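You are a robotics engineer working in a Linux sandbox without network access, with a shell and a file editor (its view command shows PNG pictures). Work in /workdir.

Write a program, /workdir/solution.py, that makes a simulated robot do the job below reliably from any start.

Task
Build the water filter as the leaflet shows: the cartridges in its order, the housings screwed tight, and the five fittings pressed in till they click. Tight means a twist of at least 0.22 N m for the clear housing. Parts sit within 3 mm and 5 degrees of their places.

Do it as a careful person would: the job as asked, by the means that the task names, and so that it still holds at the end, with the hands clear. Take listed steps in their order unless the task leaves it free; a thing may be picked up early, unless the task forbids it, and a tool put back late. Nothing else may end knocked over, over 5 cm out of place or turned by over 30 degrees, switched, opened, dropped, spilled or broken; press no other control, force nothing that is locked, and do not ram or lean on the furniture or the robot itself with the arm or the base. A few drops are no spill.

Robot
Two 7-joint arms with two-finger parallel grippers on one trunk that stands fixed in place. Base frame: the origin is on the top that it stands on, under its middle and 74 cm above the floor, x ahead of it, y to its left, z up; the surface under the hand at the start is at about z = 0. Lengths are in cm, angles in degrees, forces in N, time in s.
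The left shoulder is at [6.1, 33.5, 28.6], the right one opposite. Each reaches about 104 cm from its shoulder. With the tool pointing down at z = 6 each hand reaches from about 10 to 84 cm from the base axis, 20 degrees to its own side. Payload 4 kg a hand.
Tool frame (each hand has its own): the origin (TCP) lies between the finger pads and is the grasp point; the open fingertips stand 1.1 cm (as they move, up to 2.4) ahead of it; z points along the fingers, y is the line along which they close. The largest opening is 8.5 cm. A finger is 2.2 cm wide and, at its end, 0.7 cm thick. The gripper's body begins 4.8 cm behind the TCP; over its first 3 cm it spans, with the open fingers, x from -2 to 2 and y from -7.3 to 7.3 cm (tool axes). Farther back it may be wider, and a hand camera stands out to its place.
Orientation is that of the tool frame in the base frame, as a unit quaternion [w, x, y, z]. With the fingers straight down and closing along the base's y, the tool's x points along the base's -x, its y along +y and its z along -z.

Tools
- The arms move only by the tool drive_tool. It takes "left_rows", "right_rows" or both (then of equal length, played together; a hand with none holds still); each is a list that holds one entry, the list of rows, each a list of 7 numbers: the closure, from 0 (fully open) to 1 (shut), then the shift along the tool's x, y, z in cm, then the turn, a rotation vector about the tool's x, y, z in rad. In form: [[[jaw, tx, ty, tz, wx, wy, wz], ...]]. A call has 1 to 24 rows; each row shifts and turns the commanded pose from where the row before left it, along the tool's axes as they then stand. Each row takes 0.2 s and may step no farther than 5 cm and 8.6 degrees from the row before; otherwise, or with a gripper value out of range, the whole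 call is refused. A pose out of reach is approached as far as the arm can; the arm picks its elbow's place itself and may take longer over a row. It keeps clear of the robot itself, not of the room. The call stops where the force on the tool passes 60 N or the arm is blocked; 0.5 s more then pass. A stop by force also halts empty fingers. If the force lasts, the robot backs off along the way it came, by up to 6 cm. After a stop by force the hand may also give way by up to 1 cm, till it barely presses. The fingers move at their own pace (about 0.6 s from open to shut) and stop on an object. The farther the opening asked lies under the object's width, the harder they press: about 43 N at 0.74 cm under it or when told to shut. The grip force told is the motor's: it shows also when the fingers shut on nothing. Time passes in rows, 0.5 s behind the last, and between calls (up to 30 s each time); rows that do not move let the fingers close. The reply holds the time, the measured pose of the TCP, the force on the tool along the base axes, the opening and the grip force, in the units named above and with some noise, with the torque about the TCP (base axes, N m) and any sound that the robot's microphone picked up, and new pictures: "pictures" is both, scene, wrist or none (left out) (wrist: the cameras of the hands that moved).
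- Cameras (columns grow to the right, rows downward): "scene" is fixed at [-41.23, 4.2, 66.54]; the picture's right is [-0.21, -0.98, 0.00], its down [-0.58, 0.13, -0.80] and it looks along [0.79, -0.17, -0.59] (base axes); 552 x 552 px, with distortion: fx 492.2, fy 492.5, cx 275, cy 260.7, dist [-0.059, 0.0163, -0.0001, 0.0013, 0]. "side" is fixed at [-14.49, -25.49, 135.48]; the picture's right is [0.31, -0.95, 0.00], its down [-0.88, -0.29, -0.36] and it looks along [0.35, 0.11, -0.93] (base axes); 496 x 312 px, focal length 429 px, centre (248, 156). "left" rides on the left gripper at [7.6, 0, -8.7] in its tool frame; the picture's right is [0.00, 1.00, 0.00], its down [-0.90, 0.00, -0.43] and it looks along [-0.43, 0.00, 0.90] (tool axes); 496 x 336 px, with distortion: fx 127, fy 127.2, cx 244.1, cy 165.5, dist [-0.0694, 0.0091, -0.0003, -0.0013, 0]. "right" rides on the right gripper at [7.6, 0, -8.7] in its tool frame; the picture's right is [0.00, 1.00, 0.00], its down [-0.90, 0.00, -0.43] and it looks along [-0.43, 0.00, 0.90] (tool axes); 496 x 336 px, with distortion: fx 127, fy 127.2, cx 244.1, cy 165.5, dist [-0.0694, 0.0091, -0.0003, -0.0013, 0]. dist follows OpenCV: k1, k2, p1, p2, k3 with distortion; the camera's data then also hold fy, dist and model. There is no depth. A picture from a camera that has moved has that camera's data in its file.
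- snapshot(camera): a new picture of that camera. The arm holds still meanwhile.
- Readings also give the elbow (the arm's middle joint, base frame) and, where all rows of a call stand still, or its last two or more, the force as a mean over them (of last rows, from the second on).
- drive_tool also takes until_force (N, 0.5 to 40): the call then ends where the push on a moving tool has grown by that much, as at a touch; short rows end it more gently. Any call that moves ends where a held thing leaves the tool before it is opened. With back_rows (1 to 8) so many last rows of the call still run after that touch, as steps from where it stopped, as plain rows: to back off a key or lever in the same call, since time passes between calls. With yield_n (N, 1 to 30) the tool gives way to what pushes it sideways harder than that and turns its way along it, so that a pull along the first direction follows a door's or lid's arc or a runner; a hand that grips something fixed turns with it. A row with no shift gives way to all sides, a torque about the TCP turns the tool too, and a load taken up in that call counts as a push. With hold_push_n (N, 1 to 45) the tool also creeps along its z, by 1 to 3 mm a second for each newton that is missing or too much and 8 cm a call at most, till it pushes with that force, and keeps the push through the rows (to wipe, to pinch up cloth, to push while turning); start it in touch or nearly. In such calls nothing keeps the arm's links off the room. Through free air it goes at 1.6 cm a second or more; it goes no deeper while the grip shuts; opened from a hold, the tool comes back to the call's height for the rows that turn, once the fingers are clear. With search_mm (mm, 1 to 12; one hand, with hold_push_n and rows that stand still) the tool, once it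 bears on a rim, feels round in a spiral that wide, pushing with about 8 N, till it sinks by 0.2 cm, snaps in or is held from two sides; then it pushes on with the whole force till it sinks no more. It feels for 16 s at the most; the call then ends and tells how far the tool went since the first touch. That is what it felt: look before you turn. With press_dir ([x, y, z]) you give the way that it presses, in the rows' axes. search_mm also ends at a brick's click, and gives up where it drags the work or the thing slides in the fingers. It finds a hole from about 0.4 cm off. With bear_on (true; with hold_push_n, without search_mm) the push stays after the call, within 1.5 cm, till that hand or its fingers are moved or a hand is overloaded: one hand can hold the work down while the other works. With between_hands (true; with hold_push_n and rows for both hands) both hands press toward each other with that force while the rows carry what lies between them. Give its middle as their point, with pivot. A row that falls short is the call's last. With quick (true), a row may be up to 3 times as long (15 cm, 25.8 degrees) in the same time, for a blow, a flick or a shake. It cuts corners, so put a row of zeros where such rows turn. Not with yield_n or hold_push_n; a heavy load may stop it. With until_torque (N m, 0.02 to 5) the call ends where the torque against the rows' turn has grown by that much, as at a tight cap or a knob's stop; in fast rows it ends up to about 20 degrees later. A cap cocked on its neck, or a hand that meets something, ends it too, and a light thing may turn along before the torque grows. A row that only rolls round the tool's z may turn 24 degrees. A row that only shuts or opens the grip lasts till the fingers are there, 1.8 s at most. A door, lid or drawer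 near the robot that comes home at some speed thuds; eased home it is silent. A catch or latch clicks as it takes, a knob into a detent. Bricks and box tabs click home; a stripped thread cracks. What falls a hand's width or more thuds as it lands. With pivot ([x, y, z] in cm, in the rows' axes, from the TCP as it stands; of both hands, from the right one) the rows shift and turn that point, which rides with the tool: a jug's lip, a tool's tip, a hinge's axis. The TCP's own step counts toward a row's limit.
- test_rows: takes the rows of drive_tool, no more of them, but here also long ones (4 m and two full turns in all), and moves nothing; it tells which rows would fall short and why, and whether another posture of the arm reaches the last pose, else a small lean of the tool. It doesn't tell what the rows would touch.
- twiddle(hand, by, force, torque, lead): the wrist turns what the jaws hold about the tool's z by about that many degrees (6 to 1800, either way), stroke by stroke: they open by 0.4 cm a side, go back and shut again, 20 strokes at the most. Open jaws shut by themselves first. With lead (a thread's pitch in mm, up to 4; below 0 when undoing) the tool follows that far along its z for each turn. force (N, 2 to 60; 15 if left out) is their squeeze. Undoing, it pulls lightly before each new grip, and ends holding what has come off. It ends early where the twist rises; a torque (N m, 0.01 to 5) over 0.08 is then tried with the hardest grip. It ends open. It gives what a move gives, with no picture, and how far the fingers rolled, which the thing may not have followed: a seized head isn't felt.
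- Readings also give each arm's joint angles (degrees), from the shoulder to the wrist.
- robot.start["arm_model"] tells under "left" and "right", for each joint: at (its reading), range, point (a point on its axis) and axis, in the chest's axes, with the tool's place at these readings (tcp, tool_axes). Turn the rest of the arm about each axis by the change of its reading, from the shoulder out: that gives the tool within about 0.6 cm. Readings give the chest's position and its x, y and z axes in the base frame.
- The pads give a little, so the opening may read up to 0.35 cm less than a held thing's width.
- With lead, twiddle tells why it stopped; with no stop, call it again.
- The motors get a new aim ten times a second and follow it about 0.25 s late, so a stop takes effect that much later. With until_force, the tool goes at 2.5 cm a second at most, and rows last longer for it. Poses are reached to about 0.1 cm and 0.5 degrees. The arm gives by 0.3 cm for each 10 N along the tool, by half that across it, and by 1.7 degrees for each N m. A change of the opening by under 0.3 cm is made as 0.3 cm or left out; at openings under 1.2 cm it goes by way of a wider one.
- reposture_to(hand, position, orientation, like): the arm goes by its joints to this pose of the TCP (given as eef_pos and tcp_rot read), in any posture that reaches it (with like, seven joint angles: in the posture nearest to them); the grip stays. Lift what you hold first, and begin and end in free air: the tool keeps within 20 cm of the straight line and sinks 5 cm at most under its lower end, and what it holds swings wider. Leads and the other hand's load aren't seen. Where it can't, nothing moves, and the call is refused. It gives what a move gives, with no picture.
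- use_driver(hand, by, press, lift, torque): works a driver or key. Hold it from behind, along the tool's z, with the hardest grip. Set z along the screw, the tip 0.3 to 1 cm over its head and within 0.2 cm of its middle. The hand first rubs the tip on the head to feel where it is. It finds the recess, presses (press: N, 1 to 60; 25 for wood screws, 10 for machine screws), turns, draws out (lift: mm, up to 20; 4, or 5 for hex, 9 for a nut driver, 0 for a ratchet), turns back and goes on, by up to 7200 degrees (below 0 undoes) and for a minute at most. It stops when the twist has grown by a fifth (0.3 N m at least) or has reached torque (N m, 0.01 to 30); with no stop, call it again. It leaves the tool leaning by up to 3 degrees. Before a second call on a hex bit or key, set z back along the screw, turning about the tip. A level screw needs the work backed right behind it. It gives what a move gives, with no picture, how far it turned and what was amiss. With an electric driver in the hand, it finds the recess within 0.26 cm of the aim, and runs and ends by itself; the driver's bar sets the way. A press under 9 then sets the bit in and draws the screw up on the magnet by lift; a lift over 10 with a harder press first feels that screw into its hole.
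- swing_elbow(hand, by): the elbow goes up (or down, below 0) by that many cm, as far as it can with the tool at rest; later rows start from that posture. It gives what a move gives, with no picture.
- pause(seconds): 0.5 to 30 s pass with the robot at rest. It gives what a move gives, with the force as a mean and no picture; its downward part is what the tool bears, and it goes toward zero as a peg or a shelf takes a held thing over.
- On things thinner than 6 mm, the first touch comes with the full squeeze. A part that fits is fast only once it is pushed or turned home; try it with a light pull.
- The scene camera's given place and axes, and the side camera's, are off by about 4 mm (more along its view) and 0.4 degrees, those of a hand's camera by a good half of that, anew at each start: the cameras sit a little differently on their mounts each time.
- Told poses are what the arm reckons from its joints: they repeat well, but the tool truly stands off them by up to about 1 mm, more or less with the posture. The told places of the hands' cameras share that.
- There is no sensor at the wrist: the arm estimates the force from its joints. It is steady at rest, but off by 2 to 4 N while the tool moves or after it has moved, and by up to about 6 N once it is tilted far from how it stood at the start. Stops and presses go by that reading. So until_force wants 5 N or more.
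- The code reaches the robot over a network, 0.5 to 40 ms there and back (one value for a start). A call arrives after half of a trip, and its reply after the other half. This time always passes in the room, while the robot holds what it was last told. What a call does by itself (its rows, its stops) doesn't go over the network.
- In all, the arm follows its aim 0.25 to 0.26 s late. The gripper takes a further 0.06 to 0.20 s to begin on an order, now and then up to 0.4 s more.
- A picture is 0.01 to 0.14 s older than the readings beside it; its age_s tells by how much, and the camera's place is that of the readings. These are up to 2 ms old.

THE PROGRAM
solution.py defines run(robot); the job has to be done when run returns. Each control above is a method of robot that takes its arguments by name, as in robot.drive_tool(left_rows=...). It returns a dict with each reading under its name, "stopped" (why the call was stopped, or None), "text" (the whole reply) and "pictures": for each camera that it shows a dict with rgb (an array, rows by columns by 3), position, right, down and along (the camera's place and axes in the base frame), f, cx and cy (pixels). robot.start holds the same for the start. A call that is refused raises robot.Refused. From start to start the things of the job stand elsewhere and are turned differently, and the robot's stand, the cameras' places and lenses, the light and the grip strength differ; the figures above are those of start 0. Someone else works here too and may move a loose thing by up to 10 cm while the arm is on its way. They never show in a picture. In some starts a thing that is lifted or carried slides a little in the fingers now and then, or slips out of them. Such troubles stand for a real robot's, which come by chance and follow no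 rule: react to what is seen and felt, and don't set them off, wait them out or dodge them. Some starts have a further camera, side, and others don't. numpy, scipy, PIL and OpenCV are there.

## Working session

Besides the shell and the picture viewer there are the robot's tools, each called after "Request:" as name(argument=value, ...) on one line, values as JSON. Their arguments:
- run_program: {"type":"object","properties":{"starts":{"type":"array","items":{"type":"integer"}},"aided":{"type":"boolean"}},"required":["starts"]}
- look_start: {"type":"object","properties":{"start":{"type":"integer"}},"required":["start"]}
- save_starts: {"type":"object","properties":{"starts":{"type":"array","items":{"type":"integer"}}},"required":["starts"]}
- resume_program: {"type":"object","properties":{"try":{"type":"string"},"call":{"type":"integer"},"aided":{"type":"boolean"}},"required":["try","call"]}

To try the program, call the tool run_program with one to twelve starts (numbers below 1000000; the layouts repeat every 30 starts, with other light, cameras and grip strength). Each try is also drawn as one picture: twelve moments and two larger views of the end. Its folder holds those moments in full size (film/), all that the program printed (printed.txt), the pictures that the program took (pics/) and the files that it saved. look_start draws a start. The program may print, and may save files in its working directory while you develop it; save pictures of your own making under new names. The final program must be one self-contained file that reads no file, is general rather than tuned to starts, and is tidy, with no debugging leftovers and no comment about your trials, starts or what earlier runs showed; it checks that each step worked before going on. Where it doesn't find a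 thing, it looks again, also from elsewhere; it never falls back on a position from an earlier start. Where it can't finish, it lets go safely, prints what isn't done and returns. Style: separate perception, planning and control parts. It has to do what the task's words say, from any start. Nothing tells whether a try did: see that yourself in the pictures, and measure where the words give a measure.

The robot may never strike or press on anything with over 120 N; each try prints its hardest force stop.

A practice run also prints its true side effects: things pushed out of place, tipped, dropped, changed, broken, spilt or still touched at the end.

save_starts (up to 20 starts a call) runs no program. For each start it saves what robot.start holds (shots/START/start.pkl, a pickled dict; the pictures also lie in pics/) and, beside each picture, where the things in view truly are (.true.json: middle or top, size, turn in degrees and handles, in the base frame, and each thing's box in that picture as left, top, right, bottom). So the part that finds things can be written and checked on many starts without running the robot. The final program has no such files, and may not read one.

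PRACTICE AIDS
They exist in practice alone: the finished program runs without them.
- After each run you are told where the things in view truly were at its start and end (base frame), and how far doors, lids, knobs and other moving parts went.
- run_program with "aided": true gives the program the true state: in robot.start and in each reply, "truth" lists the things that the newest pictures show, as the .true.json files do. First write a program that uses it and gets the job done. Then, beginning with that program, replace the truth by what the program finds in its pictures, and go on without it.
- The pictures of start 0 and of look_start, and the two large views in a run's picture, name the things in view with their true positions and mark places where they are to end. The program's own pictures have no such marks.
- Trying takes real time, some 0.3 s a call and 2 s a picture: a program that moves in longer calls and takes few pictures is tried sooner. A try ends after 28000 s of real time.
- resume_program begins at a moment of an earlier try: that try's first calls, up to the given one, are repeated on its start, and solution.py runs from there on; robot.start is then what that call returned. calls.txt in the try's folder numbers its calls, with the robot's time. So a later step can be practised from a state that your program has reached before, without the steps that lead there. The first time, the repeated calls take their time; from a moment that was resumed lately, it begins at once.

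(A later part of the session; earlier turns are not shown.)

```bash
cd /workdir/dev; cat src/f_world.py src/fg_grips.py
```

```text
# ======================================================================================
# Planning: the things on the bench
# ======================================================================================

# The score from which a part counts as seen. A collar has no colour, so that stray edges suit it more easily.
SURE = {**dict.fromkeys(KIT, 0.22), "collar": 0.38}


@dataclass(eq=False)
class Thing:
    kind: str
    at: np.ndarray
    built: bool = False
    eyes: list = field(default_factory=list)

    @property
    def shape(self):
        return SHAPES[self.kind]

    @property
    def centre(self):
        return apply(self.at, self.shape.middle)

    def solid(self, margin=0.0):
        return Drums(BULKS[self.kind], self.at, margin)


@dataclass(eq=False)
class Seat:
    """A place on the manifold, the kind of part that belongs there, and the part once it is in."""
    kind: str
    place: tuple
    name: str
    thing: Thing = None
    done: bool = False


class Chances:
    """Where an opening may lie round its measured place, given the spots at which it was missed."""

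    def __init__(self, centre):
        spots = box_points((-0.45, -0.45), (0.45, 0.45), 0.03)
        self.centre, self.spots = centre, centre + np.c_[spots, np.zeros(len(spots))]
        self.odds = np.exp(-norm(spots) / 0.11)
        self.near = np.exp(-(cdist(spots, spots) / 0.06) ** 2 / 2)

    def rule_out(self, point):
        self.odds *= 1 - 0.7 * np.exp(-(norm((self.spots - point)[:, :2]) / 0.045) ** 2 / 2)

    def likeliest(self):
        return self.spots[(self.near @ self.odds).argmax()]


def seats_in_order(cartridges):
    """The leaflet's steps, for its order of the cartridges."""
    layers = (["seal"] * 3, ["tube"] * 3, cartridges, ["collar"] * 3, ["housing"] * 3)
    names = {name: f"{name} cartridge" for name in CARTRIDGES}
    seats = [Seat(kind, SOCKETS[i], f"the {names.get(kind, kind)} of socket {i + 1}")
             for layer in layers for i, kind in enumerate(layer)]
    return seats + [Seat(kind, PORTS[kind], f"the {kind}") for kind in ("plug", "gauge", "connector", "tap", "knob")]


class World:
    """Where everything is, as far as the pictures have shown."""

    def __init__(self, manifold):
        self.manifold = self.room = manifold
        self.leaflet, self.racks, self.things, self.surveyed = manifold @ LEAFLET_USUAL, {}, [], False

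    def loose(self, kind=None):
        return [thing for thing in self.things if not thing.built and kind in (None, thing.kind)]

    def missing(self, kind):
        return KIT[kind] - sum(thing.kind == kind for thing in self.things)

    def pose_of(self, seat, height):
        return self.manifold @ pose((*seat.place, height))

    def spin_of(self, thing):
        """How a part is turned about the vertical, against the manifold."""
        return heading((inverse(self.manifold) @ thing.at)[:3, 0])

    def assembly(self):
        """The manifold with the parts built onto it, as one shape."""
        back = inverse(self.manifold)
        return Shape(sum((placed(thing.shape.drums, back @ thing.at) for thing in self.things
                          if thing.built and thing.kind != "seal"), MANIFOLD.drums))

    def move_manifold(self, at):
        for thing in self.things:
            if thing.built:
                thing.at = at @ inverse(self.manifold) @ thing.at
        self.manifold = at

    def walls(self):
        return [Block(self.room, (-200, WALL_BACK, -1), (200, 200, 200)),
                Block(self.room, (WALL_RIGHT, -200, -1), (200, 200, 200))]

    def solids(self, without=()):
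        half = LEAFLET_WIDTH / 2
        solids = [*self.walls(),
                  Block(self.leaflet @ LEAFLET_LEAN, (-half, 0, 0), (half, 25, LEAFLET_HEIGHT),
                        0.6 if self.surveyed else 4.5),
                  Balls(MAST_FOOT, 0.3), Balls(MAST_POLE, 1.0),
                  Block(self.manifold, PLATE_LOW, PLATE_HIGH), Drums(MANIFOLD, self.manifold)]
        for name, at in self.racks.items():
            size = RACKS[name] + (0.3, 0.3, 0)
            solids.append(Block(at, size * (-0.5, -0.5, 0), size * (0.5, 0.5, 1) - 0.2 * (name == "seal") * EZ))
            solids += [Drums(PEGS, at)] * (name == "tube")
        return solids + [thing.solid() for thing in self.things if thing not in without]

    def plan_of(self, views, centre=None, radius=None):
        """The pictures laid flat over the whole bench or round a point."""
        if centre is not None:
            return Plan(views, centre[:2] - radius - 8, centre[:2] + radius + 8, 0.3 if radius < 8 else 0.4)
        corners = apply(self.room, np.c_[np.stack(grid(*zip(BENCH_LOW, BENCH_HIGH)), -1), np.zeros(4)])
        return Plan(views, corners.min(0)[:2], corners.max(0)[:2], 0.5)

    def open_bench(self, plan):
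        half = LEAFLET_WIDTH / 2
        return (plan.within(self.room, BENCH_LOW, BENCH_HIGH) & ~plan.within(self.manifold, PLATE_LOW, PLATE_HIGH)
                & ~plan.within(self.leaflet, (-half, 0), (half, 40)))

    def in_reach(self, plan, arms):
        """The cells of the open bench on which a hand could take a part."""
        apart = np.min([norm((plan.points - arm.shoulder)[..., :2]) for arm in arms.values()], 0)
        return self.open_bench(plan) & (apart > 8) & (apart < 72) & (norm(plan.points) > 8) & (plan.points[..., 0] > 0)

    def floors(self, plan, kind, without=(), anywhere=False):
        """The heights at which a part may rest, with the free cells and the ways of resting for each."""
        points = plan.points.reshape(-1, 3)
        free = np.ones(len(points), bool)
        for thing in self.things:
            if thing not in without:
                level = np.c_[points[:, :2], np.full(len(points), thing.centre[2]), np.zeros(len(points))]
                free &= gaps([thing.solid()], level, 1.0, bench=False) > 0.5
                free &= norm(points[:, :2] - thing.centre[:2]) > (3.2 if thing.kind == "seal" else 0)
        free = free.reshape(plan.points.shape[:2])
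        bench, floors = self.open_bench(plan) & free, []
        for name, at in self.racks.items():
            top = plan.within(at, -RACKS[name] / 2, RACKS[name] / 2)
            bench &= ~plan.within(at, -RACKS[name] / 2 + 1, RACKS[name] / 2 - 1) | (kind == "tap")
            if name == kind or anywhere:
                floors.append((float(RACKS[name][2]), top & free, RESTS[kind] if anywhere else [UPRIGHT]))
        if anywhere:
            plate = plan.within(self.manifold, PLATE_LOW, PLATE_HIGH) & free
            for port in PORTS.values():
                plate &= norm(plan.points - apply(self.manifold, (*port, 0))) > 1.5
            floors.append((PLATE_TOP, plate, RESTS[kind]))
        return floors + [(0.0, bench, [UPRIGHT] if kind in STANDING and not anywhere else RESTS[kind])]

    def has_room_for(self, thing):
        return all(norm(thing.centre - known.centre) > (2.6 if known.kind == thing.kind or not known.built else 1.0)
                   and known.solid().distance(thing.centre[None])[0] > 0 for known in self.things)

    def take_stock(self, plan, anywhere=False):
        """Adds the parts of the kit that the plan shows and that aren't known yet. Gives the doubtful finds."""
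        doubtful = []
        for kind in KIT:
            missing = self.missing(kind)
            tries = missing + (24 if kind == "collar" else 6)
            found = search(kind, plan, self.floors(plan, kind, (), anywhere), tries) if missing else []
            for at, score in found:
                thing = Thing(kind, at)
                if missing and self.has_room_for(thing):
                    missing -= 1
                    if score > SURE[kind]:
                        self.things.append(thing)
                    else:
                        doubtful.append(thing)
        return doubtful
# ======================================================================================
# Planning: grips and moves
# ======================================================================================

MOST_TILT, AWKWARD = 63 * DEG, 24.0
LIFT, HOVER, SPREAD = 4.5, 2.0, 2.2


@dataclass
class Grips:
    """Tool poses in a part's frame and their costs, by grip and by azimuth round the part.

    For each grip also the width between the pads and the opening with which the fingers come and go.
    """
    tools: np.ndarray
    costs: np.ndarray
    widths: np.ndarray
    openings: np.ndarray

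    def __getitem__(self, index):
        return Grips(*(values[index] for values in vars(self).values()))

    def __add__(self, more):
        return Grips(*map(np.concatenate, zip(vars(self).values(), vars(more).values())))


@dataclass
class Stance:
    """A pose of a part, the height that fingertips must stay above, and how far it rises to be clear.

    With some slack the fingers may brush what stands next to it.
    """
    at: np.ndarray
    floor: float
    rise: float = LIFT
    tilt: float = MOST_TILT
    faces: int = 0
    slack: float = 0.0


@dataclass
class Move:
    """Ways in which one hand can take a part, best first. Without a stop-over the part goes to its seat."""
    hand: str
    tools: np.ndarray
    costs: np.ndarray
    widths: np.ndarray
    openings: np.ndarray
    stopover: Stance = None


def pitched(pitches):
    return about(EY, pitches) @ DOWN


def all_round(tips, rotation, costs, widths, openings, count=24):
    """Grips from the places of the fingertips and the tool's rotation, repeated round the part's axis."""
    tools = pose(tips - tip_reach(widths)[:, None] * rotation[..., 2], rotation)
    tools = spun(np.arange(count) * 2 * np.pi / count) @ tools[:, None]
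    return Grips(tools, np.tile(costs[:, None], count), widths, openings)


def on_edge(point, pitches):
    """Places of the fingertips' middle that put their lowest edge on a point."""
    return point + (PAD_HALF_WIDTH * np.sign(pitches))[:, None] * pitched(pitches)[..., 0]


def end_grips(length, count):
    """Grips from end to end, with which a lying part can be got out of a corner."""
    sides, depths = grid((-90 * DEG, 90 * DEG), (0.3, 0.6))
    rotation, widths = about(EX, sides) @ DOWN, np.full(4, length)
    return all_round(length / 2 * EZ + depths[:, None] * rotation[..., 2], rotation, 12 - depths, widths,
                     widths + SPREAD, count)


def fitting_round(kind, grips):
    """The grips, without those in which the hand would meet the part anywhere but with its pads."""
    part = [Drums(BULKS[kind], np.eye(4))]
    count = None if kind == "tap" else 1
    for width in np.unique(grips.widths):
        body = np.concatenate([finger_balls(width + 0.6)]
                              + [hand_balls(width + SPREAD) + [0, 0, -back, 0.15] for back in (0, 3)])
        alike = np.flatnonzero(grips.widths == width)
        for batch in np.array_split(alike, len(alike) // 40 + 1):
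            room = gaps(part, moved(grips.tools[batch, :count], body), 0.1, False).min(-1)
            grips.costs[batch] += np.where(room > 0, 0, np.inf)
    return grips[np.isfinite(grips.costs).any(1)]


@lru_cache(None)
def grips_of(kind):
    """All grips across a part's axis in which a stretch of one of its drums lies well on the pads."""
    if kind == "seal":
        pitches = np.arange(-3, 4) * 12 * DEG
        tips = on_edge(np.array([0, 2.64, 0.04]), pitches) - np.outer(np.sign(pitches), 0.5 * DOWN[0])
        return all_round(tips, pitched(pitches), 8 * np.abs(pitches), np.full(7, 0.65), np.full(7, SPREAD))
    shape = BULKS[kind]
    top = shape.hull[:, 2].max()
    pitches, heights, depths = grid(np.arange(-10, 11) * 15 * DEG, np.arange(0.1, top, max(0.12, top / 36)),
                                    (-0.3, -0.15, 0, 0.12, 0.25, 0.45, 0.7, 1.1, 1.8))
    rotation = pitched(pitches)
    tips = heights[:, None] * EZ + depths[:, None] * rotation[..., 2]
    finger = apply(pose(tips, rotation), balls(np.linspace(-1.2, 1.2, 13), [0], np.arange(-4.1, 0.15, 0.2), 0)[:, :3])
    half = np.sqrt(np.maximum(shape.girth(finger[..., 2]) ** 2 - finger[..., 0] ** 2, 0)).max(1)
    axis = np.arange(0.025, top, 0.05)
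    x, _, z = np.moveaxis(apply(inverse(pose(tips, rotation)), np.outer(axis, EZ)), -1, 0)
    bite = np.minimum(PAD_HALF_WIDTH - np.abs(x), np.minimum(-z, z + PAD_LENGTH))
    contact = (bite > 0.05) & (shape.girth(axis) > np.maximum(half[:, None] - 0.01, 0))
    hold, bite = np.clip(0.05 * contact.sum(1), 0.01, 2.4), (bite * contact).max(1)
    lever = np.abs(contact @ axis / np.maximum(contact.sum(1), 1) - top / 2) * np.abs(np.sin(pitches))
    costs = 2.5 / hold + 3 * np.maximum(0.8 - bite, 0) + 0.4 * lever + 0.2 * depths
    widths = 2 * (shape.girth(axis) * contact).max(1)
    good = (hold > 0.45) & (bite > 0.25) & ((kind != "housing") | (widths < 4) | (np.abs(pitches) > 25 * DEG))
    count = 10 if kind == "knob" else 24
    grips = all_round(tips[good], rotation[good], costs[good], widths[good], widths[good] + SPREAD, count)
    if kind == "knob":
        flat_or_corner = np.outer(grips.widths > 2.5, np.resize([1, -1], count))
        grips.tools = grips.tools @ pose(0.15 * flat_or_corner[..., None] * EY)
    if kind in PORTS and kind != "tap":
        grips += end_grips(top, count)
    return fitting_round(kind, grips)


@lru_cache(None)
def presses_of(kind):
    """Tool poses that put the fingertips where a part is pressed: on its top, its ring or its shoulder."""
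    height, opening = {"seal": (0.5, 5.15), "tap": (3.6, 1.3)}.get(kind, (SHAPES[kind].hull[:, 2].max(), 0.0))
    pitches = np.array([-55, -45, -35, 35, 45, 55] if kind == "tap" else [-36, -24, -12, 0, 12, 24, 36]) * DEG
    openings = np.full(len(pitches), opening)
    grips = all_round(on_edge(height * EZ, pitches), pitched(pitches), 4 * np.abs(pitches), openings, openings)
    if kind == "tap":
        raised = moved(shifted(grips.tools, 0.4 * EZ), hand_balls(opening))
        grips.costs[gaps([Drums(SHAPES[kind], np.eye(4))], raised, 0.5, False).min(-1) < 0.2] = np.inf
    return grips


def spout_grips():
    """Grips from above on the bend of the tap's spout."""
    pitches, flips = grid(np.arange(-2, 3) * 20 * DEG, (0, np.pi))
    rotation, widths = pitched(pitches) @ about(EZ, flips), np.full(len(flips), 2 * SPOUT.radius[0])
    return all_round(SPOUT.a[2] + 1.4 * rotation[..., 2], rotation, np.abs(pitches), widths, widths + 3.4, 1)


def way_out(tools, widths):
    """The tool drawn back along its fingers till they are clear of the part."""
    return tools @ pose(np.multiply.outer(-4.0 - widths / 2, EZ))


def rough_costs(grips, stance):
    """What each grip costs on a part in this stance, as far as its tilt and its fingertips' height tell."""
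    tools = stance.at @ grips.tools
    x, y, z, height = np.moveaxis(tools[..., 2, :], -1, 0)
    tilt = np.arccos(np.clip(-z, -1, 1))
    spare = (height + z * tip_reach(grips.widths)[:, None] - PAD_HALF_WIDTH * np.abs(x)
             - (grips.openings[:, None] / 2 + 0.7) * np.abs(y) - stance.floor)
    costs = grips.costs / 2 + 2.5 * tilt ** 2 + 10 * np.abs(y) + 4 * np.maximum(0.25 - spare, 0)
    return np.where((tilt < stance.tilt) & (spare > 0), costs, np.inf)


def stance_costs(arm, solids, grips, stance):
    """What each grip costs an arm on a part in this stance; infinite where the hand can't come, stand and go."""
    costs = rough_costs(grips, stance)
    tools = stance.at @ grips.tools
    stops = np.stack([tools, shifted(tools, stance.rise * EZ), way_out(tools, grips.widths[:, None])], 2)
    own = solids + [Balls(arm.column, 0.5)]
    fingers = len(finger_balls(0))
    for opening in np.unique(grips.openings):
        live = np.isfinite(costs) & (grips.openings == opening)[:, None]
        body = moved(stops[live], hand_balls(opening))
        near = gaps(own, body[..., :fingers, :], 1.0, False).min((1, 2), initial=1)
        far = gaps(own, body[..., fingers:, :], 2.0).min((1, 2), initial=2)
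        costs[live] += np.where((near > 0.05 - stance.slack) & (far > 0.5 - stance.slack / 4),
                                2 * (1 - near) + 1.5 * (2 - far) + 20 * np.maximum(-near, 0), np.inf)
    live = np.isfinite(costs)
    costs[live] += reach_cost(arm, solids, stops[live]).max(1, initial=0)
    return costs


def facing_cost(faces, angle):
    miss = np.abs(wrap(faces * angle)) / max(faces, 1)
    return 5 * (miss > 2 * DEG) + 3 * miss


def shortlist(grips, source, target):
    """For each pitch, width and azimuth the best grip and one elsewhere on the part, each also with less spread."""
    rough = rough_costs(grips, source) + rough_costs(grips, target).min(1, keepdims=True)
    family = np.unique(np.c_[grips.tools[:, 0, :3, 2], grips.widths].round(2), axis=0, return_inverse=True)[1].ravel()
    places, chosen = grips.tools[:, 0, :3, 3], set()
    for kin in (np.flatnonzero(family == f) for f in range(family.max() + 1)):
        costs = rough[kin]
        for _ in range(2):
            best = costs.argmin(0)
            chosen |= set(kin[best[np.isfinite(costs.min(0))]])
            costs = np.where(cdist(places[kin], places[kin[best]]) > 0.8, costs, np.inf)
    grips = grips[np.tile(np.array(sorted(chosen), int), 2)]
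    grips.openings[len(chosen):] -= 1.3
    grips.costs[len(chosen):] += 2.5
    return grips


def best_move(arms, solids, grips, source, target):
    """The cheapest way to take a part from one stance to another in one grip, or None."""
    grips, best = shortlist(grips, source, target), None
    count = grips.costs.shape[1]
    turns = facing_cost(target.faces, np.subtract.outer(np.arange(count), np.arange(count)) * 2 * np.pi / count)
    for hand, arm in arms.items():
        near = solids + [Balls(a.column, 0.5) for a in arms.values() if a is not arm]
        costs = stance_costs(arm, near, grips, source)
        live = np.isfinite(costs).any(1)
        costs[live] += (stance_costs(arm, near, grips[live], target)[:, None] + turns).min(2, initial=np.inf)
        g, a = np.unravel_index(np.argsort(costs, None)[:min(20, np.isfinite(costs).sum())], costs.shape)
        if len(g) and (best is None or costs[g[0], a[0]] < best.costs[0]):
            best = Move(hand, grips.tools[g, a], costs[g, a], grips.widths[g], grips.openings[g])
    return best


def free_spots(world, solids, arms, near, size, count):
    """Places on the bench with room round them that these arms reach with ease."""
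    cells = box_points(BENCH_LOW + 7, BENCH_HIGH - 7, 2.5)
    points = apply(world.room, np.c_[cells, np.zeros(len(cells))])
    room = np.min([gaps(solids, np.c_[points + z * EZ, np.zeros(len(points))], 16, False) for z in (1, 8)], 0)
    room = np.minimum(room, gaps(world.walls(), np.c_[points, np.full(len(points), 9)], 16, False)) - size / 2
    costs = 0.7 * np.maximum(9 - room, 0) + 0.02 * norm(points - near) + np.where(room > 2.5, 0, np.inf)
    for arm in arms:
        costs += 0.4 * np.maximum(np.abs(norm((points - arm.shoulder)[:, :2]) - 46) - 8, 0) + 2 * arm.backward(points)
    spots = []
    while len(spots) < count and np.isfinite(costs.min()):
        spots.append(points[costs.argmin()])
        costs[norm(points - spots[-1]) < 9] = np.inf
    return spots


def rests_on_the_way(kind):
    """The ways in which a part can be set down, the safer and handier one first."""
    if kind in (*STANDING, "housing"):
        return [UPRIGHT, LYING]
    return [RESTS["tap"][0]] if kind == "tap" else [next(rest for rest in RESTS[kind] if rest != UPRIGHT), UPRIGHT]


def stopovers(world, solids, arms, thing, rest, count=3):
    """Stances on the bench for these arms. A lying part has its top toward one side of the first arm."""
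    size = np.ptp(thing.shape.hull, axis=0)
    drop = 0.3 * (size[2] < 5 and thing.kind not in STANDING)
    for spot in free_spots(world, solids, arms, thing.centre, size[0] if rest == UPRIGHT else size[2], count):
        for yaw in [0] if rest == UPRIGHT else heading(arms[0].shoulder - spot) + np.array([50, -50, 110, -110]) * DEG:
            yield Stance(pose(spot + drop * EZ, about(EZ, yaw)) @ rest_pose(thing.kind, rest), floor_for(thing.kind, 0))


def floor_for(kind, level):
    return level if kind == "seal" else level + 0.1


def stance_of(world, thing):
    """How a part stands now, with the rims and ports that it may be standing among."""
    low = max(apply(thing.at, thing.shape.hull)[:, 2].min(), 0)
    over_plate = Block(world.manifold, PLATE_LOW, PLATE_HIGH + 20 * EZ).distance(thing.centre) < 0
    if over_plate and lean(thing.at) < 20 * DEG:
        fitting = FITS[thing.kind]
        floor = max(floor_for(thing.kind, low), fitting.fingers)
        return Stance(thing.at, floor, max(LIFT, fitting.entry + HOVER - low))
    return Stance(thing.at, floor_for(thing.kind, low))


def seat_stance(world, seat):
    fitting = FITS[seat.kind]
    return Stance(world.pose_of(seat, fitting.release), fitting.fingers, fitting.entry + HOVER - fitting.release,
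                  DEG if seat.kind == "housing" else MOST_TILT, FACES.get(seat.kind, 0))


def plan_move(arms, world, thing, seat, direct_only=False):
    """A move to the seat, or else to a stop-over. Fingers may brush other things only where nothing else works."""
    solids, grips, target = world.solids(without=[thing]), grips_of(thing.kind), seat_stance(world, seat)
    for slack in (0.0, 0.6, 1.2):
        source = replace(stance_of(world, thing), slack=slack)
        move = best_move(arms, solids, grips, source, target)
        if move and move.costs[0] < AWKWARD:
            return move
        if direct_only:
            return None
        moves = [move for move in (move, move_to_stopover(arms, world, thing, source, target)) if move]
        if moves:
            return min(moves, key=lambda move: move.costs[0])
    return None


def move_to_stopover(arms, world, thing, source, target):
    """The best move to a stance from which the seat can be reached, if need be by way of an upright stance."""
    solids, grips = world.solids(without=[thing]), grips_of(thing.kind)
    around = solids + [Balls(arm.column) for arm in arms.values()]
    takers, bringers = ([arms[move.hand]] if move else []
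                        for move in (best_move(arms, solids, grips, stance, stance) for stance in (source, target)))
    teams = [takers] if takers == bringers else [bringers + takers, takers]
    goals, offers = [(0.0, target)], []
    for rest in rests_on_the_way(thing.kind) if takers else []:
        onward = []
        for stance in (s for team in teams for s in stopovers(world, around, team, thing, rest)):
            first = best_move(arms, solids, grips, source, stance)
            if first or rest == UPRIGHT:
                seconds = ((cost, best_move(arms, solids, grips, stance, goal)) for cost, goal in goals)
                onward.append((next((cost + move.costs[0] for cost, move in seconds if move), 99), stance))
            if first and norm(stance.at - source.at).max() > 1:
                offers.append(replace(first, costs=first.costs + onward[-1][0], stopover=stance))
            if sum(offer.costs[0] < 2 * AWKWARD for offer in offers) > (1 if rest == UPRIGHT else 3):
                break
        if any(offer.costs[0] < AWKWARD + 4 for offer in offers):
            break
        goals += sorted(onward, key=lambda goal: goal[0])[:1]
    return min(offers, key=lambda offer: offer.costs[0], default=None)
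```

```bash
cd /workdir/dev; ./lg 029_start44 60 130 s | cut -c1-200 | head -90; ls ../runs/029_start44/views | head -5
```

```text
in hand 0.24 free 0.72 change [0.27 -0. -0.31] pitch 0.5 width 0.64
in hand 0.62 free 0.62 change [-0. -0. -0.] pitch 0.0 width 0.64
mouth support 0.84 off axis [-0. -0.] singles [-0.01 0.01]0.90 [0.02 -0.02]0.91 [-0.04 0.02]0.74
lined up [0.02 -0.03 5.17] lean 0.3
entered False [-0. -0.01 4.88] force [1. 0.9 -0.3]
down [-0. -0.01 4.88] force [1. 0.9 -0.3] tips 4.54
#74 l n14 {uf7.0} t128 p[28.13,21.36,6.91] F[2.6,2.1,-0.1] w5.21 !r8 touch; the commanded pose now lies on the row's line,as far along as the tool got
press push 0 off [0.18 -0.03 1.34] w 5.21 clicks 0
press push 3 off [0.16 -0.03 1.28] w 5.24 clicks 0
press push 1 off [0.15 0.06 1.04] w 5.29 clicks 0
press push 6 off [0.04 0.11 0.8 ] w 5.21 clicks 0
press push 6 off [-0.02 0.07 0.54] w 5.21 clicks 0
press push 4 off [-0.1 0.03 0.17] w 5.21 clicks 0
press push 9 off [-0.1 0.04 0.06] w 5.24 clicks 0
press push 15 off [-0.25 -0.02 -0.08] w 5.21 clicks 0
inspect seal score 0.14 off [-0.46 -0.2 0. ] lean 0.0
#92 l n14 {uf7.0} t149 p[27.85,20.7,6.82] F[-1.2,-0.9,0.3] w5.21 !r9 touch; the commanded pose now lies on the row's line,as far along as the tool got
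press push 0 off [0.09 -0.02 1.17] w 5.21 clicks 0
press push 4 off [0.04 -0.03 1.13] w 5.24 clicks 0
press push -1 off [-0.19 -0. 0.55] w 5.21 clicks 0
press push -2 off [-0.12 -0.1 0.36] w 5.21 clicks 0
press push 3 off [0. -0.04 0.28] w 5.24 clicks 0
press push 10 off [-0.02 -0.01 0.2 ] w 5.29 clicks 0
#98 l n1 t153 p[27.77,20.74,5.72] F[2.4,-2.1,1.9] w5.07 !r1 the held thing left the tool
#107 l n14 {uf7.0} t168 p[27.68,21.41,6.73] F[0.2,-1.2,-0.7] w5.21 !r9 touch; the commanded pose now lies on the row's line,as far along as the tool got
press push 0 off [0.08 0.05 1.16] w 5.21 clicks 0
press push 2 off [0.01 -0. 0.95] w 5.21 clicks 0
press push 6 off [0.03 0.04 0.83] w 5.21 clicks 0
press push 12 off [0.05 0.06 0.78] w 5.29 clicks 0
press push 20 off [0.11 0.37 0.75] w 5.04 clicks 0
press push 29 off [-0.11 0.02 0.79] w 5.21 clicks 0
#113 l n1 t174 p[27.41,21.34,6.4] F[1.8,1.0,3.0] w5.07 !r1 the held thing left the tool
#122 l n14 {uf7.0} t188 p[27.71,20.66,7.21] F[2.1,-2.2,0.5] w5.15 !r7 touch; the commanded pose now lies on the row's line,as far along as the tool got
press push 0 off [-0.05 -0.06 1.56] w 5.15 clicks 0
press push 5 off [-0.06 -0.05 1.49] w 5.15 clicks 0
press push 2 off [0.08 -0.15 1.15] w 5.21 clicks 0
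press push 3 off [0.1 -0.13 0.96] w 5.24 clicks 0
press push 3 off [0.05 -0.18 0.63] w 5.24 clicks 0
press push 2 off [-0.06 -0.07 0.36] w 5.24 clicks 0
press push 2 off [-0.07 -0.04 0.13] w 5.24 clicks 0
press push 7 off [-0.07 -0.05 0.02] w 5.29 clicks 0
press push 12 off [-0.06 -0.03 -0.03] w 5.29 clicks 0
000.pkl
001.pkl
002.pkl
003.pkl
004.pkl
```

```bash
cd /workdir/dev; grep -n "view\|inspect\|SEAT\|confirm" ../runs/029_start44/log.txt | sed -n 1,140p | cut -c1-150 | awk 'NR>20' | head -90; cat t32.py; grep -n "seal" src/b_models.py src/d_perception.py
```

```text
72:  #46 view 20 right eye [59.3   1.88 37.4 ]
74:SEAT 0 the seal of socket 1 call 47 t 94 cpu 27
77:  #49 view 21 left eye [49.84 37.45 16.21]
81:  #51 view 22 left eye [49.03 43.41 16.95]
94:  #59 view 23 left eye [34.17 23.49 19.16]
97:  #61 view 24 left eye [21.52 20.07 19.09]
102:  #63 view 25 left eye [29.28 28.35 17.33]
143:  #87 view 26 left eye [32.21 26.54 18.28]
145:    inspect seal score 0.14 off [-0.46 -0.2   0.  ] lean 0.0
219:  #136 view 27 left eye [34.68 20.02 18.23]
221:    inspect seal score 0.33 off [-0.38  0.27  0.  ] lean 0.0
224:  #138 view 28 left eye [34.64 20.37 18.31]
226:    inspect seal score 0.34 off [-0.35  0.23  0.  ] lean 0.0
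229:  #140 view 29 left eye [22.49 17.42 16.37]
231:    inspect seal score 0.28 off [0.05 0.14 0.  ] lean 0.0
234:  #142 view 30 left eye [28.33 27.27 16.48]
236:    inspect seal score 0.28 off [-0.06  0.06  0.  ] lean 0.0
237:    confirm 0.28 against 0.53 apart 1.66 at [-0.06 -0.03  0.99] lean 14
285:  #173 view 31 left eye [34.53 20.41 18.2 ]
287:    inspect seal score 0.31 off [-0.46  0.32  0.  ] lean 0.0
338:  #206 view 32 left eye [34.27 20.59 18.23]
340:    inspect seal score 0.29 off [-0.37  0.24  0.  ] lean 0.0
343:  #208 view 33 left eye [33.9  20.94 18.25]
345:    inspect seal score 0.33 off [-0.34  0.23  0.  ] lean 0.0
348:  #210 view 34 left eye [25.65 26.81 16.95]
350:    inspect seal score 0.26 off [-0.06  0.07  0.  ] lean 0.0
353:  #212 view 35 left eye [24.47 15.93 16.41]
355:    inspect seal score 0.24 off [-0.07  0.1   0.  ] lean 0.0
356:    confirm 0.24 against 0.55 apart 1.70 at [-0.03  0.02  1.04] lean 14
441:  #269 view 36 left eye [33.87 20.93 18.22]
443:    inspect seal score 0.28 off [-0.36  0.24  0.  ] lean 0.0
446:  #271 view 37 left eye [33.57 21.14 18.31]
448:    inspect seal score 0.29 off [-0.4   0.24  0.  ] lean 0.0
451:  #273 view 38 left eye [25.36 26.96 16.83]
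453:    inspect seal score 0.26 off [-0.04  0.06  0.  ] lean 0.0
456:  #275 view 39 left eye [24.08 16.03 16.43]
458:    inspect seal score 0.25 off [-0.06  0.09  0.  ] lean 0.0
459:    confirm 0.25 against 0.53 apart 1.73 at [-0.04 -0.02  1.04] lean 15
511:  #308 view 40 left eye [33.39 21.11 18.2 ]
513:    inspect seal score 0.32 off [-0.44  0.3   0.  ] lean 0.0
570:  #344 view 41 right eye [32.13 17.94 18.76]
572:    inspect seal score 0.40 off [-0.2   0.27  0.  ] lean 0.0
574:SEAT 1 the seal of socket 2 call 345 t 481 cpu 50
579:  #348 view 42 left eye [46.54 23.12 16.12]
583:  #350 view 43 left eye [49.15 23.47 16.98]
596:  #358 view 44 left eye [33.18 10.36 18.98]
599:  #360 view 45 left eye [20.76  5.24 16.94]
604:  #362 view 46 left eye [28.8   5.62 17.74]
657:  #396 view 47 left eye [32.37  8.93 18.3 ]
659:    inspect seal score 0.55 off [-0.   -0.07  0.  ] lean 0.0
661:SEAT 2 the seal of socket 3 call 397 t 546 cpu 52
664:  #399 view 48 left eye [47.53 14.29 16.11]
668:  #401 view 49 left eye [49.41 13.77 17.03]
681:  #409 view 50 left eye [34.01  5.08 19.12]
684:  #411 view 51 left eye [23.51 -0.97 19.05]
689:  #413 view 52 left eye [27.77 -3.51 17.72]
728:  #436 view 53 left eye [34.52  5.16 18.18]
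730:    inspect seal score 0.45 off [0.03 0.03 0.  ] lean 0.0
732:SEAT 3 the tube of socket 1 call 437 t 588 cpu 54
735:  #439 view 54 left eye [36.07 29.62 17.87]
739:  #441 view 55 left eye [42.11 33.   18.03]
751:  #448 view 56 left eye [36.21 23.26 16.98]
754:  #450 view 57 left eye [30.03 12.76 17.06]
759:  #452 view 58 left eye [34.79 16.56 19.12]
777:  #462 view 59 left eye [30.29 12.02 20.15]
779:    inspect tube score 0.42 off [-0.  0.  0.] lean 0.3
781:SEAT 4 the tube of socket 2 call 463 t 616 cpu 55
784:  #465 view 60 left eye [36.99 40.12 16.49]
788:  #467 view 61 left eye [37.93 36.   17.93]
800:  #474 view 62 left eye [33.35  8.44 18.37]
803:  #476 view 63 left eye [20.82  5.22 17.11]
808:  #478 view 64 left eye [27.06  3.1  19.  ]
826:  #488 view 65 left eye [20.31  4.76 20.18]
828:    inspect tube score 0.32 off [-0.  0.  0.] lean 0.5
830:SEAT 5 the tube of socket 3 call 489 t 645 cpu 57
836:  #493 view 66 right eye [32.79 36.87 17.48]
840:  #495 view 67 right eye [22.33 38.1  22.21]
852:  #502 view 68 right eye [27.94 10.98 19.46]
855:  #504 view 69 right eye [24.57 -1.71 19.68]
860:  #506 view 70 right eye [26.37  4.51 23.67]
878:  #516 view 71 right eye [32.94 14.45 20.25]
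880:    inspect tube score 0.72 off [-0.  0. -0.] lean 0.8
882:SEAT 6 the white cartridge of socket 1 call 517 t 684 cpu 59
885:  #519 view 72 left eye [41.11 65.8  13.43]
889:  #521 view 73 left eye [36.59 64.7  18.36]
903:  #529 view 74 left eye [30.15 27.33 25.91]
906:  #531 view 75 left eye [24.66 18.23 26.85]
911:  #533 view 76 left eye [36.24 23.25 26.33]
929:  #543 view 77 left eye [38.3  27.11 16.74]
931:    inspect white score 0.37 off [-0.02  0.02  0.  ] lean 0.0
from tv import *
import sys
ims=[]
for a in sys.argv[2:]:
    run,i,c=a.split(':'); v=runview(sys.argv[1]+'_start'+run,int(i)); c=[float(x) for x in c.split(',')]
    ims.append(label(around(v,c[:3],c[3] if len(c)>3 else 9,330),run+':'+i))
sheet('a',ims,min(4,len(ims)))
src/b_models.py:144:    "seal": Shape(pipe(2.75 * direction(np.arange(17) * np.pi / 8) + 0.25 * EZ, 0.25, "red")),
src/b_models.py:164:KIT = {"housing": 3, "tube": 3, "seal": 3, "orange": 1, "black": 1, "white": 1, "gauge": 1, "knob": 1, "plug": 1,
src/b_models.py:170:    "tube": [UPRIGHT, LYING], "seal": [UPRIGHT], "collar": [UPRIGHT, LYING],
src/b_models.py:177:STANDING = ("tube", "seal", "collar", *CARTRIDGES)
src/b_models.py:210:SEATED = {"seal": Shape(SHAPES["seal"].drums + [drum(0, SOCKET_TOP - PLATE_TOP, 2.4, "none")]),
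src/b_models.py:231:    "seal": Fitting(SOCKET, PIN_TOP, 5.3, SOCKET_TOP + 0.2, PLATE_TOP, SOCKET_TOP + 0.15),
src/b_models.py:247:RACKS = {"seal": np.array([24.6, 6.2, 1.6]), "spare": np.array([26.0, 5.6, 2.2]), "tube": np.array([15.0, 4.4, 1.2])}
src/d_perception.py:304:MARKS = {"tube": "blue", "seal": "red", "white": "white", "black": "black", "orange": "warm", "collar": "relief",
src/d_perception.py:495:        if name == "seal" and name not in known:
```

```bash
cd /workdir/dev; python3 t32.py 029 44:26:28,18.5,4,7 44:27:28,18.5,4,7 44:29:28,18.5,4,7 44:30:28,18.5,4,7 44:40:28,18.5,4,7 44:41:28,18.5,4,7 44:57:28,18.5,4,7 44:58:28,18.5,4,7; sed -n 120,250p src/b_models.py
```

```text
                half = np.arccos(self.radius[i] / norm(local[:2]))
                angle, z = grid(heading(local) + np.array([-half, half]), (np.arange(count) + 0.5) / count)
                points = self.radius[i] * direction(angle) + np.outer(z * length, EZ)
                pieces.append((self.a[i] + points @ self.frames[i].T, np.tile(self.axis[i], (len(z), 1))))
        points, tangents = (np.concatenate(p) for p in zip(*pieces))
        seen = self.cast(eye, unit(points - eye))[1] > norm(points - eye) - 0.12
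        points, normals = points[seen], unit(np.cross(tangents, points - eye)[seen])
        behind, ahead = (self.cast(eye, unit(points + side * 0.13 * normals - eye))[0] for side in (-1, 1))
        keep = behind != ahead
        return points[keep], normals[keep], behind[keep], ahead[keep]


def cartridge_shape(side, ends):
    return Shape([drum(0, 7.2, 1.92, side, ends, bore=0.78, inside="black" if ends == "soot" else "dim")])


def tap_shape():
    bend = [(2.2 - 2.2 * np.cos(a), 0, 11.5 + 1.5 * np.sin(a)) for a in np.linspace(0, np.pi, 5)]
    return Shape([drum(0, 1.2, 0.48, "chrome"), drum(1.2, 3.6, 1.1, "chrome")]
                 + pipe([(0, 0, 3.6)] + bend + [(4.4, 0, 10.4)], 0.35, "steel"))


SHAPES = {
    "tube": Shape([drum(0, 8.8, 0.68, "sky", bore=0.42, inside="black")]),
    "seal": Shape(pipe(2.75 * direction(np.arange(17) * np.pi / 8) + 0.25 * EZ, 0.25, "red")),
    "white": cartridge_shape("pale", "white"),
    "black": cartridge_shape("black", "soot"),
    "orange": cartridge_shape("orange", "orange"),
    "collar": Shape([drum(0, 1.2, 1.52, "dim", "grey", bore=0.74, inside="black")]),
    "housing": Shape([drum(0, 1.2, 2.83, "blue", bore=2.72), drum(9.0, 9.4, 2.83, "blue"),
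                      drum(9.4, 11.0, 1.7, "blue")]),
    "plug": Shape([drum(0, 1.2, 0.48, "red"), drum(1.2, 2.6, 0.92, "red")]),
    "gauge": Shape([drum(0, 1.2, 0.5, "orange"), drum(1.2, 1.9, 0.85, "orange"), drum(1.9, 3.55, 1.8, "black"),
                    drum(3.55, 3.6, 1.6, "white")]),
    "connector": Shape([drum(0, 1.2, 0.48, "blue"), drum(1.2, 2.8, 1.08, "blue"), drum(2.8, 4.75, 0.7, "blue")]),
    "knob": Shape([drum(0, 1.2, 0.5, "green"), drum(1.2, 2.0, 0.8, "green"), drum(2.0, 3.0, 1.55, "green")]),
    "tap": tap_shape(),
}

KNOB_WITH_CORNERS = Shape(SHAPES["knob"].drums[:2] + [drum(2.0, 3.0, 1.28, "green")] + [
    drum(2.0, 3.0, 0.55, "green", at=1.02 * direction(angle * DEG)[:2]) for angle in range(18, 360, 72)])
COLLAR_ON_EDGE = Shape([replace(SHAPES["collar"].drums[0], side="grey", ends="dim")])
DIAL, SPOUT = Shape([drum(3.4, 3.55, 1.8, "black"), SHAPES["gauge"].drums[-1]]), Shape(SHAPES["tap"].drums[3:])
BULKS = {**SHAPES, "housing": Shape([drum(0, 9.4, 2.83, "blue"), drum(9.4, 11.0, 1.7, "blue")])}
KIT = {"housing": 3, "tube": 3, "seal": 3, "orange": 1, "black": 1, "white": 1, "gauge": 1, "knob": 1, "plug": 1,
       "connector": 1, "tap": 1, "collar": 3}

# The ways in which each part can rest, as its tilt and its roll about its own axis in degrees.
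UPRIGHT, LYING, HEAD_DOWN = (0, 0), (90, 0), (180, 0)
RESTS = {
    "tube": [UPRIGHT, LYING], "seal": [UPRIGHT], "collar": [UPRIGHT, LYING],
    "white": [UPRIGHT, LYING], "black": [UPRIGHT, LYING], "orange": [UPRIGHT, LYING],
    "housing": [UPRIGHT, LYING, HEAD_DOWN], "plug": [UPRIGHT, LYING, HEAD_DOWN],
    "gauge": [UPRIGHT, (56, 0), LYING, HEAD_DOWN], "connector": [LYING, UPRIGHT, HEAD_DOWN],
    "knob": [UPRIGHT, (60, 0), LYING, HEAD_DOWN], "tap": [(92.5, 90), (92.5, -90), (78, 90), (78, -90)],
}
CARTRIDGES = ("white", "black", "orange")
STANDING = ("tube", "seal", "collar", *CARTRIDGES)


def rest_pose(kind, rest):
    """The part resting on the bench, with its middle over the origin."""
    shape, rotation = SHAPES[kind], about(EY, rest[0] * DEG) @ about(EZ, rest[1] * DEG)
    middle = rotation @ shape.middle
    return pose((-middle[0], -middle[1], -(shape.hull @ rotation[2]).min() + 0.02 * (rest[0] % 180 > 0)), rotation)


# The manifold's frame: its middle socket, x toward the tap's end, y toward the leaflet.
PLATE_TOP, PORT_TOP, SOCKET_TOP, PIN_TOP = 2.8, 4.2, 4.4, 4.8
SOCKETS = [(-8.8, 0.0), (0.0, 0.0), (8.8, 0.0)]
PORTS = {"gauge": (-15.8, 1.9), "connector": (-15.8, -3.5), "plug": (4.4, -5.4),
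         "tap": (15.8, 1.8), "knob": (15.8, -3.8)}
PORT_LOOKS = {"gauge": "black", "connector": "blue", "plug": "red", "tap": "none", "knob": "green"}
PLATE_LOW, PLATE_HIGH = np.array([-19.0, -7.0, 0.0]), np.array([19.0, 4.6, PLATE_TOP])
CARTRIDGE_TOP, TUBE_TOP, LID_TOP = 10.0, 11.6, 9.4


def port_drums(name, at=(0, 0)):
    return [drum(PLATE_TOP, PORT_TOP, 1.0, PORT_LOOKS[name], at=at, bore=0.52, inside="black")]


def socket_drums(at=(0, 0)):
    return [drum(PLATE_TOP, SOCKET_TOP, 2.4, "none", at=at, bore=2.11, inside="soot"),
            drum(PLATE_TOP, PLATE_TOP + 0.01, 2.11, "soot", at=at),
            drum(PLATE_TOP, PIN_TOP, 0.36, "soot", "white", at=at)]


MANIFOLD = Shape(sum([port_drums(*port) for port in PORTS.items()] + [socket_drums(at) for at in SOCKETS], []))
SOCKET = Shape(socket_drums())
TUBE_END = Shape([drum(CARTRIDGE_TOP, TUBE_TOP, 0.68, "sky", bore=0.42, inside="black")])
SEATED = {"seal": Shape(SHAPES["seal"].drums + [drum(0, SOCKET_TOP - PLATE_TOP, 2.4, "none")]),
          "tube": Shape(SHAPES["tube"].drums + [drum(0, SOCKET_TOP - PLATE_TOP, 2.4, "none", bore=2.11)]),
          **{name: Shape(SHAPES[name].drums + [drum(0, PORT_TOP - 3.0, 1.0, "none", bore=0.52)]) for name in PORTS}}


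@dataclass
class Fitting:
    """How a part goes in: the mouth that it has to meet, and some heights.

    Its foot meets the mouth at entry, may be dropped from drop, is let go at release and ends at home.
    The fingertips stay above fingers.
    """
    mouth: Shape
    entry: float
    drop: float
    release: float
    home: float
    fingers: float


FITS = {
    "seal": Fitting(SOCKET, PIN_TOP, 5.3, SOCKET_TOP + 0.2, PLATE_TOP, SOCKET_TOP + 0.15),
    "tube": Fitting(SOCKET, PIN_TOP, 4.0, PLATE_TOP, PLATE_TOP, PIN_TOP),
    "collar": Fitting(TUBE_END, TUBE_TOP, 11.0, CARTRIDGE_TOP, CARTRIDGE_TOP, CARTRIDGE_TOP + 0.15),
    "housing": Fitting(None, TUBE_TOP, 4.9, 4.1, 3.3, 12.9),
    **{name: Fitting(TUBE_END, TUBE_TOP, 5.5, PLATE_TOP, PLATE_TOP, PIN_TOP + 0.5) for name in CARTRIDGES},
    **{name: Fitting(Shape(port_drums(name)), PORT_TOP, 3.85, 3.55, 3.0, PORT_TOP + 0.1) for name in PORTS},
}

# Parts that aren't round, with the number of equal ways in which they can face.
FACES = {"gauge": 1, "knob": 5, "tap": 1}
# The gauge's needle at rest, the angle between the ticks of its scale, and angles all round.
NEEDLE, TICK, AROUND = -135 * DEG, 27 * DEG, np.arange(120) * 3 * DEG

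# The bench in the manifold's frame. The leaflet's frame lies at the middle of its lower edge.
BENCH_LOW, BENCH_HIGH = np.array([-59.0, -36.0]), np.array([59.0, 45.0])
WALL_BACK, WALL_RIGHT = 45.0, 63.5
RACKS = {"seal": np.array([24.6, 6.2, 1.6]), "spare": np.array([26.0, 5.6, 2.2]), "tube": np.array([15.0, 4.4, 1.2])}
PEGS = Shape([drum(1.2, 3.6, 0.35, "wood", at=(x, 0)) for x in (-5.2, 0, 5.2)])
LEAFLET_WIDTH, LEAFLET_HEIGHT = 42.0, 29.7
LEAFLET_USUAL, LEAFLET_LEAN = pose((-2.5, 25.5, 0)), pose(rotation=about(EX, -30 * DEG))
```

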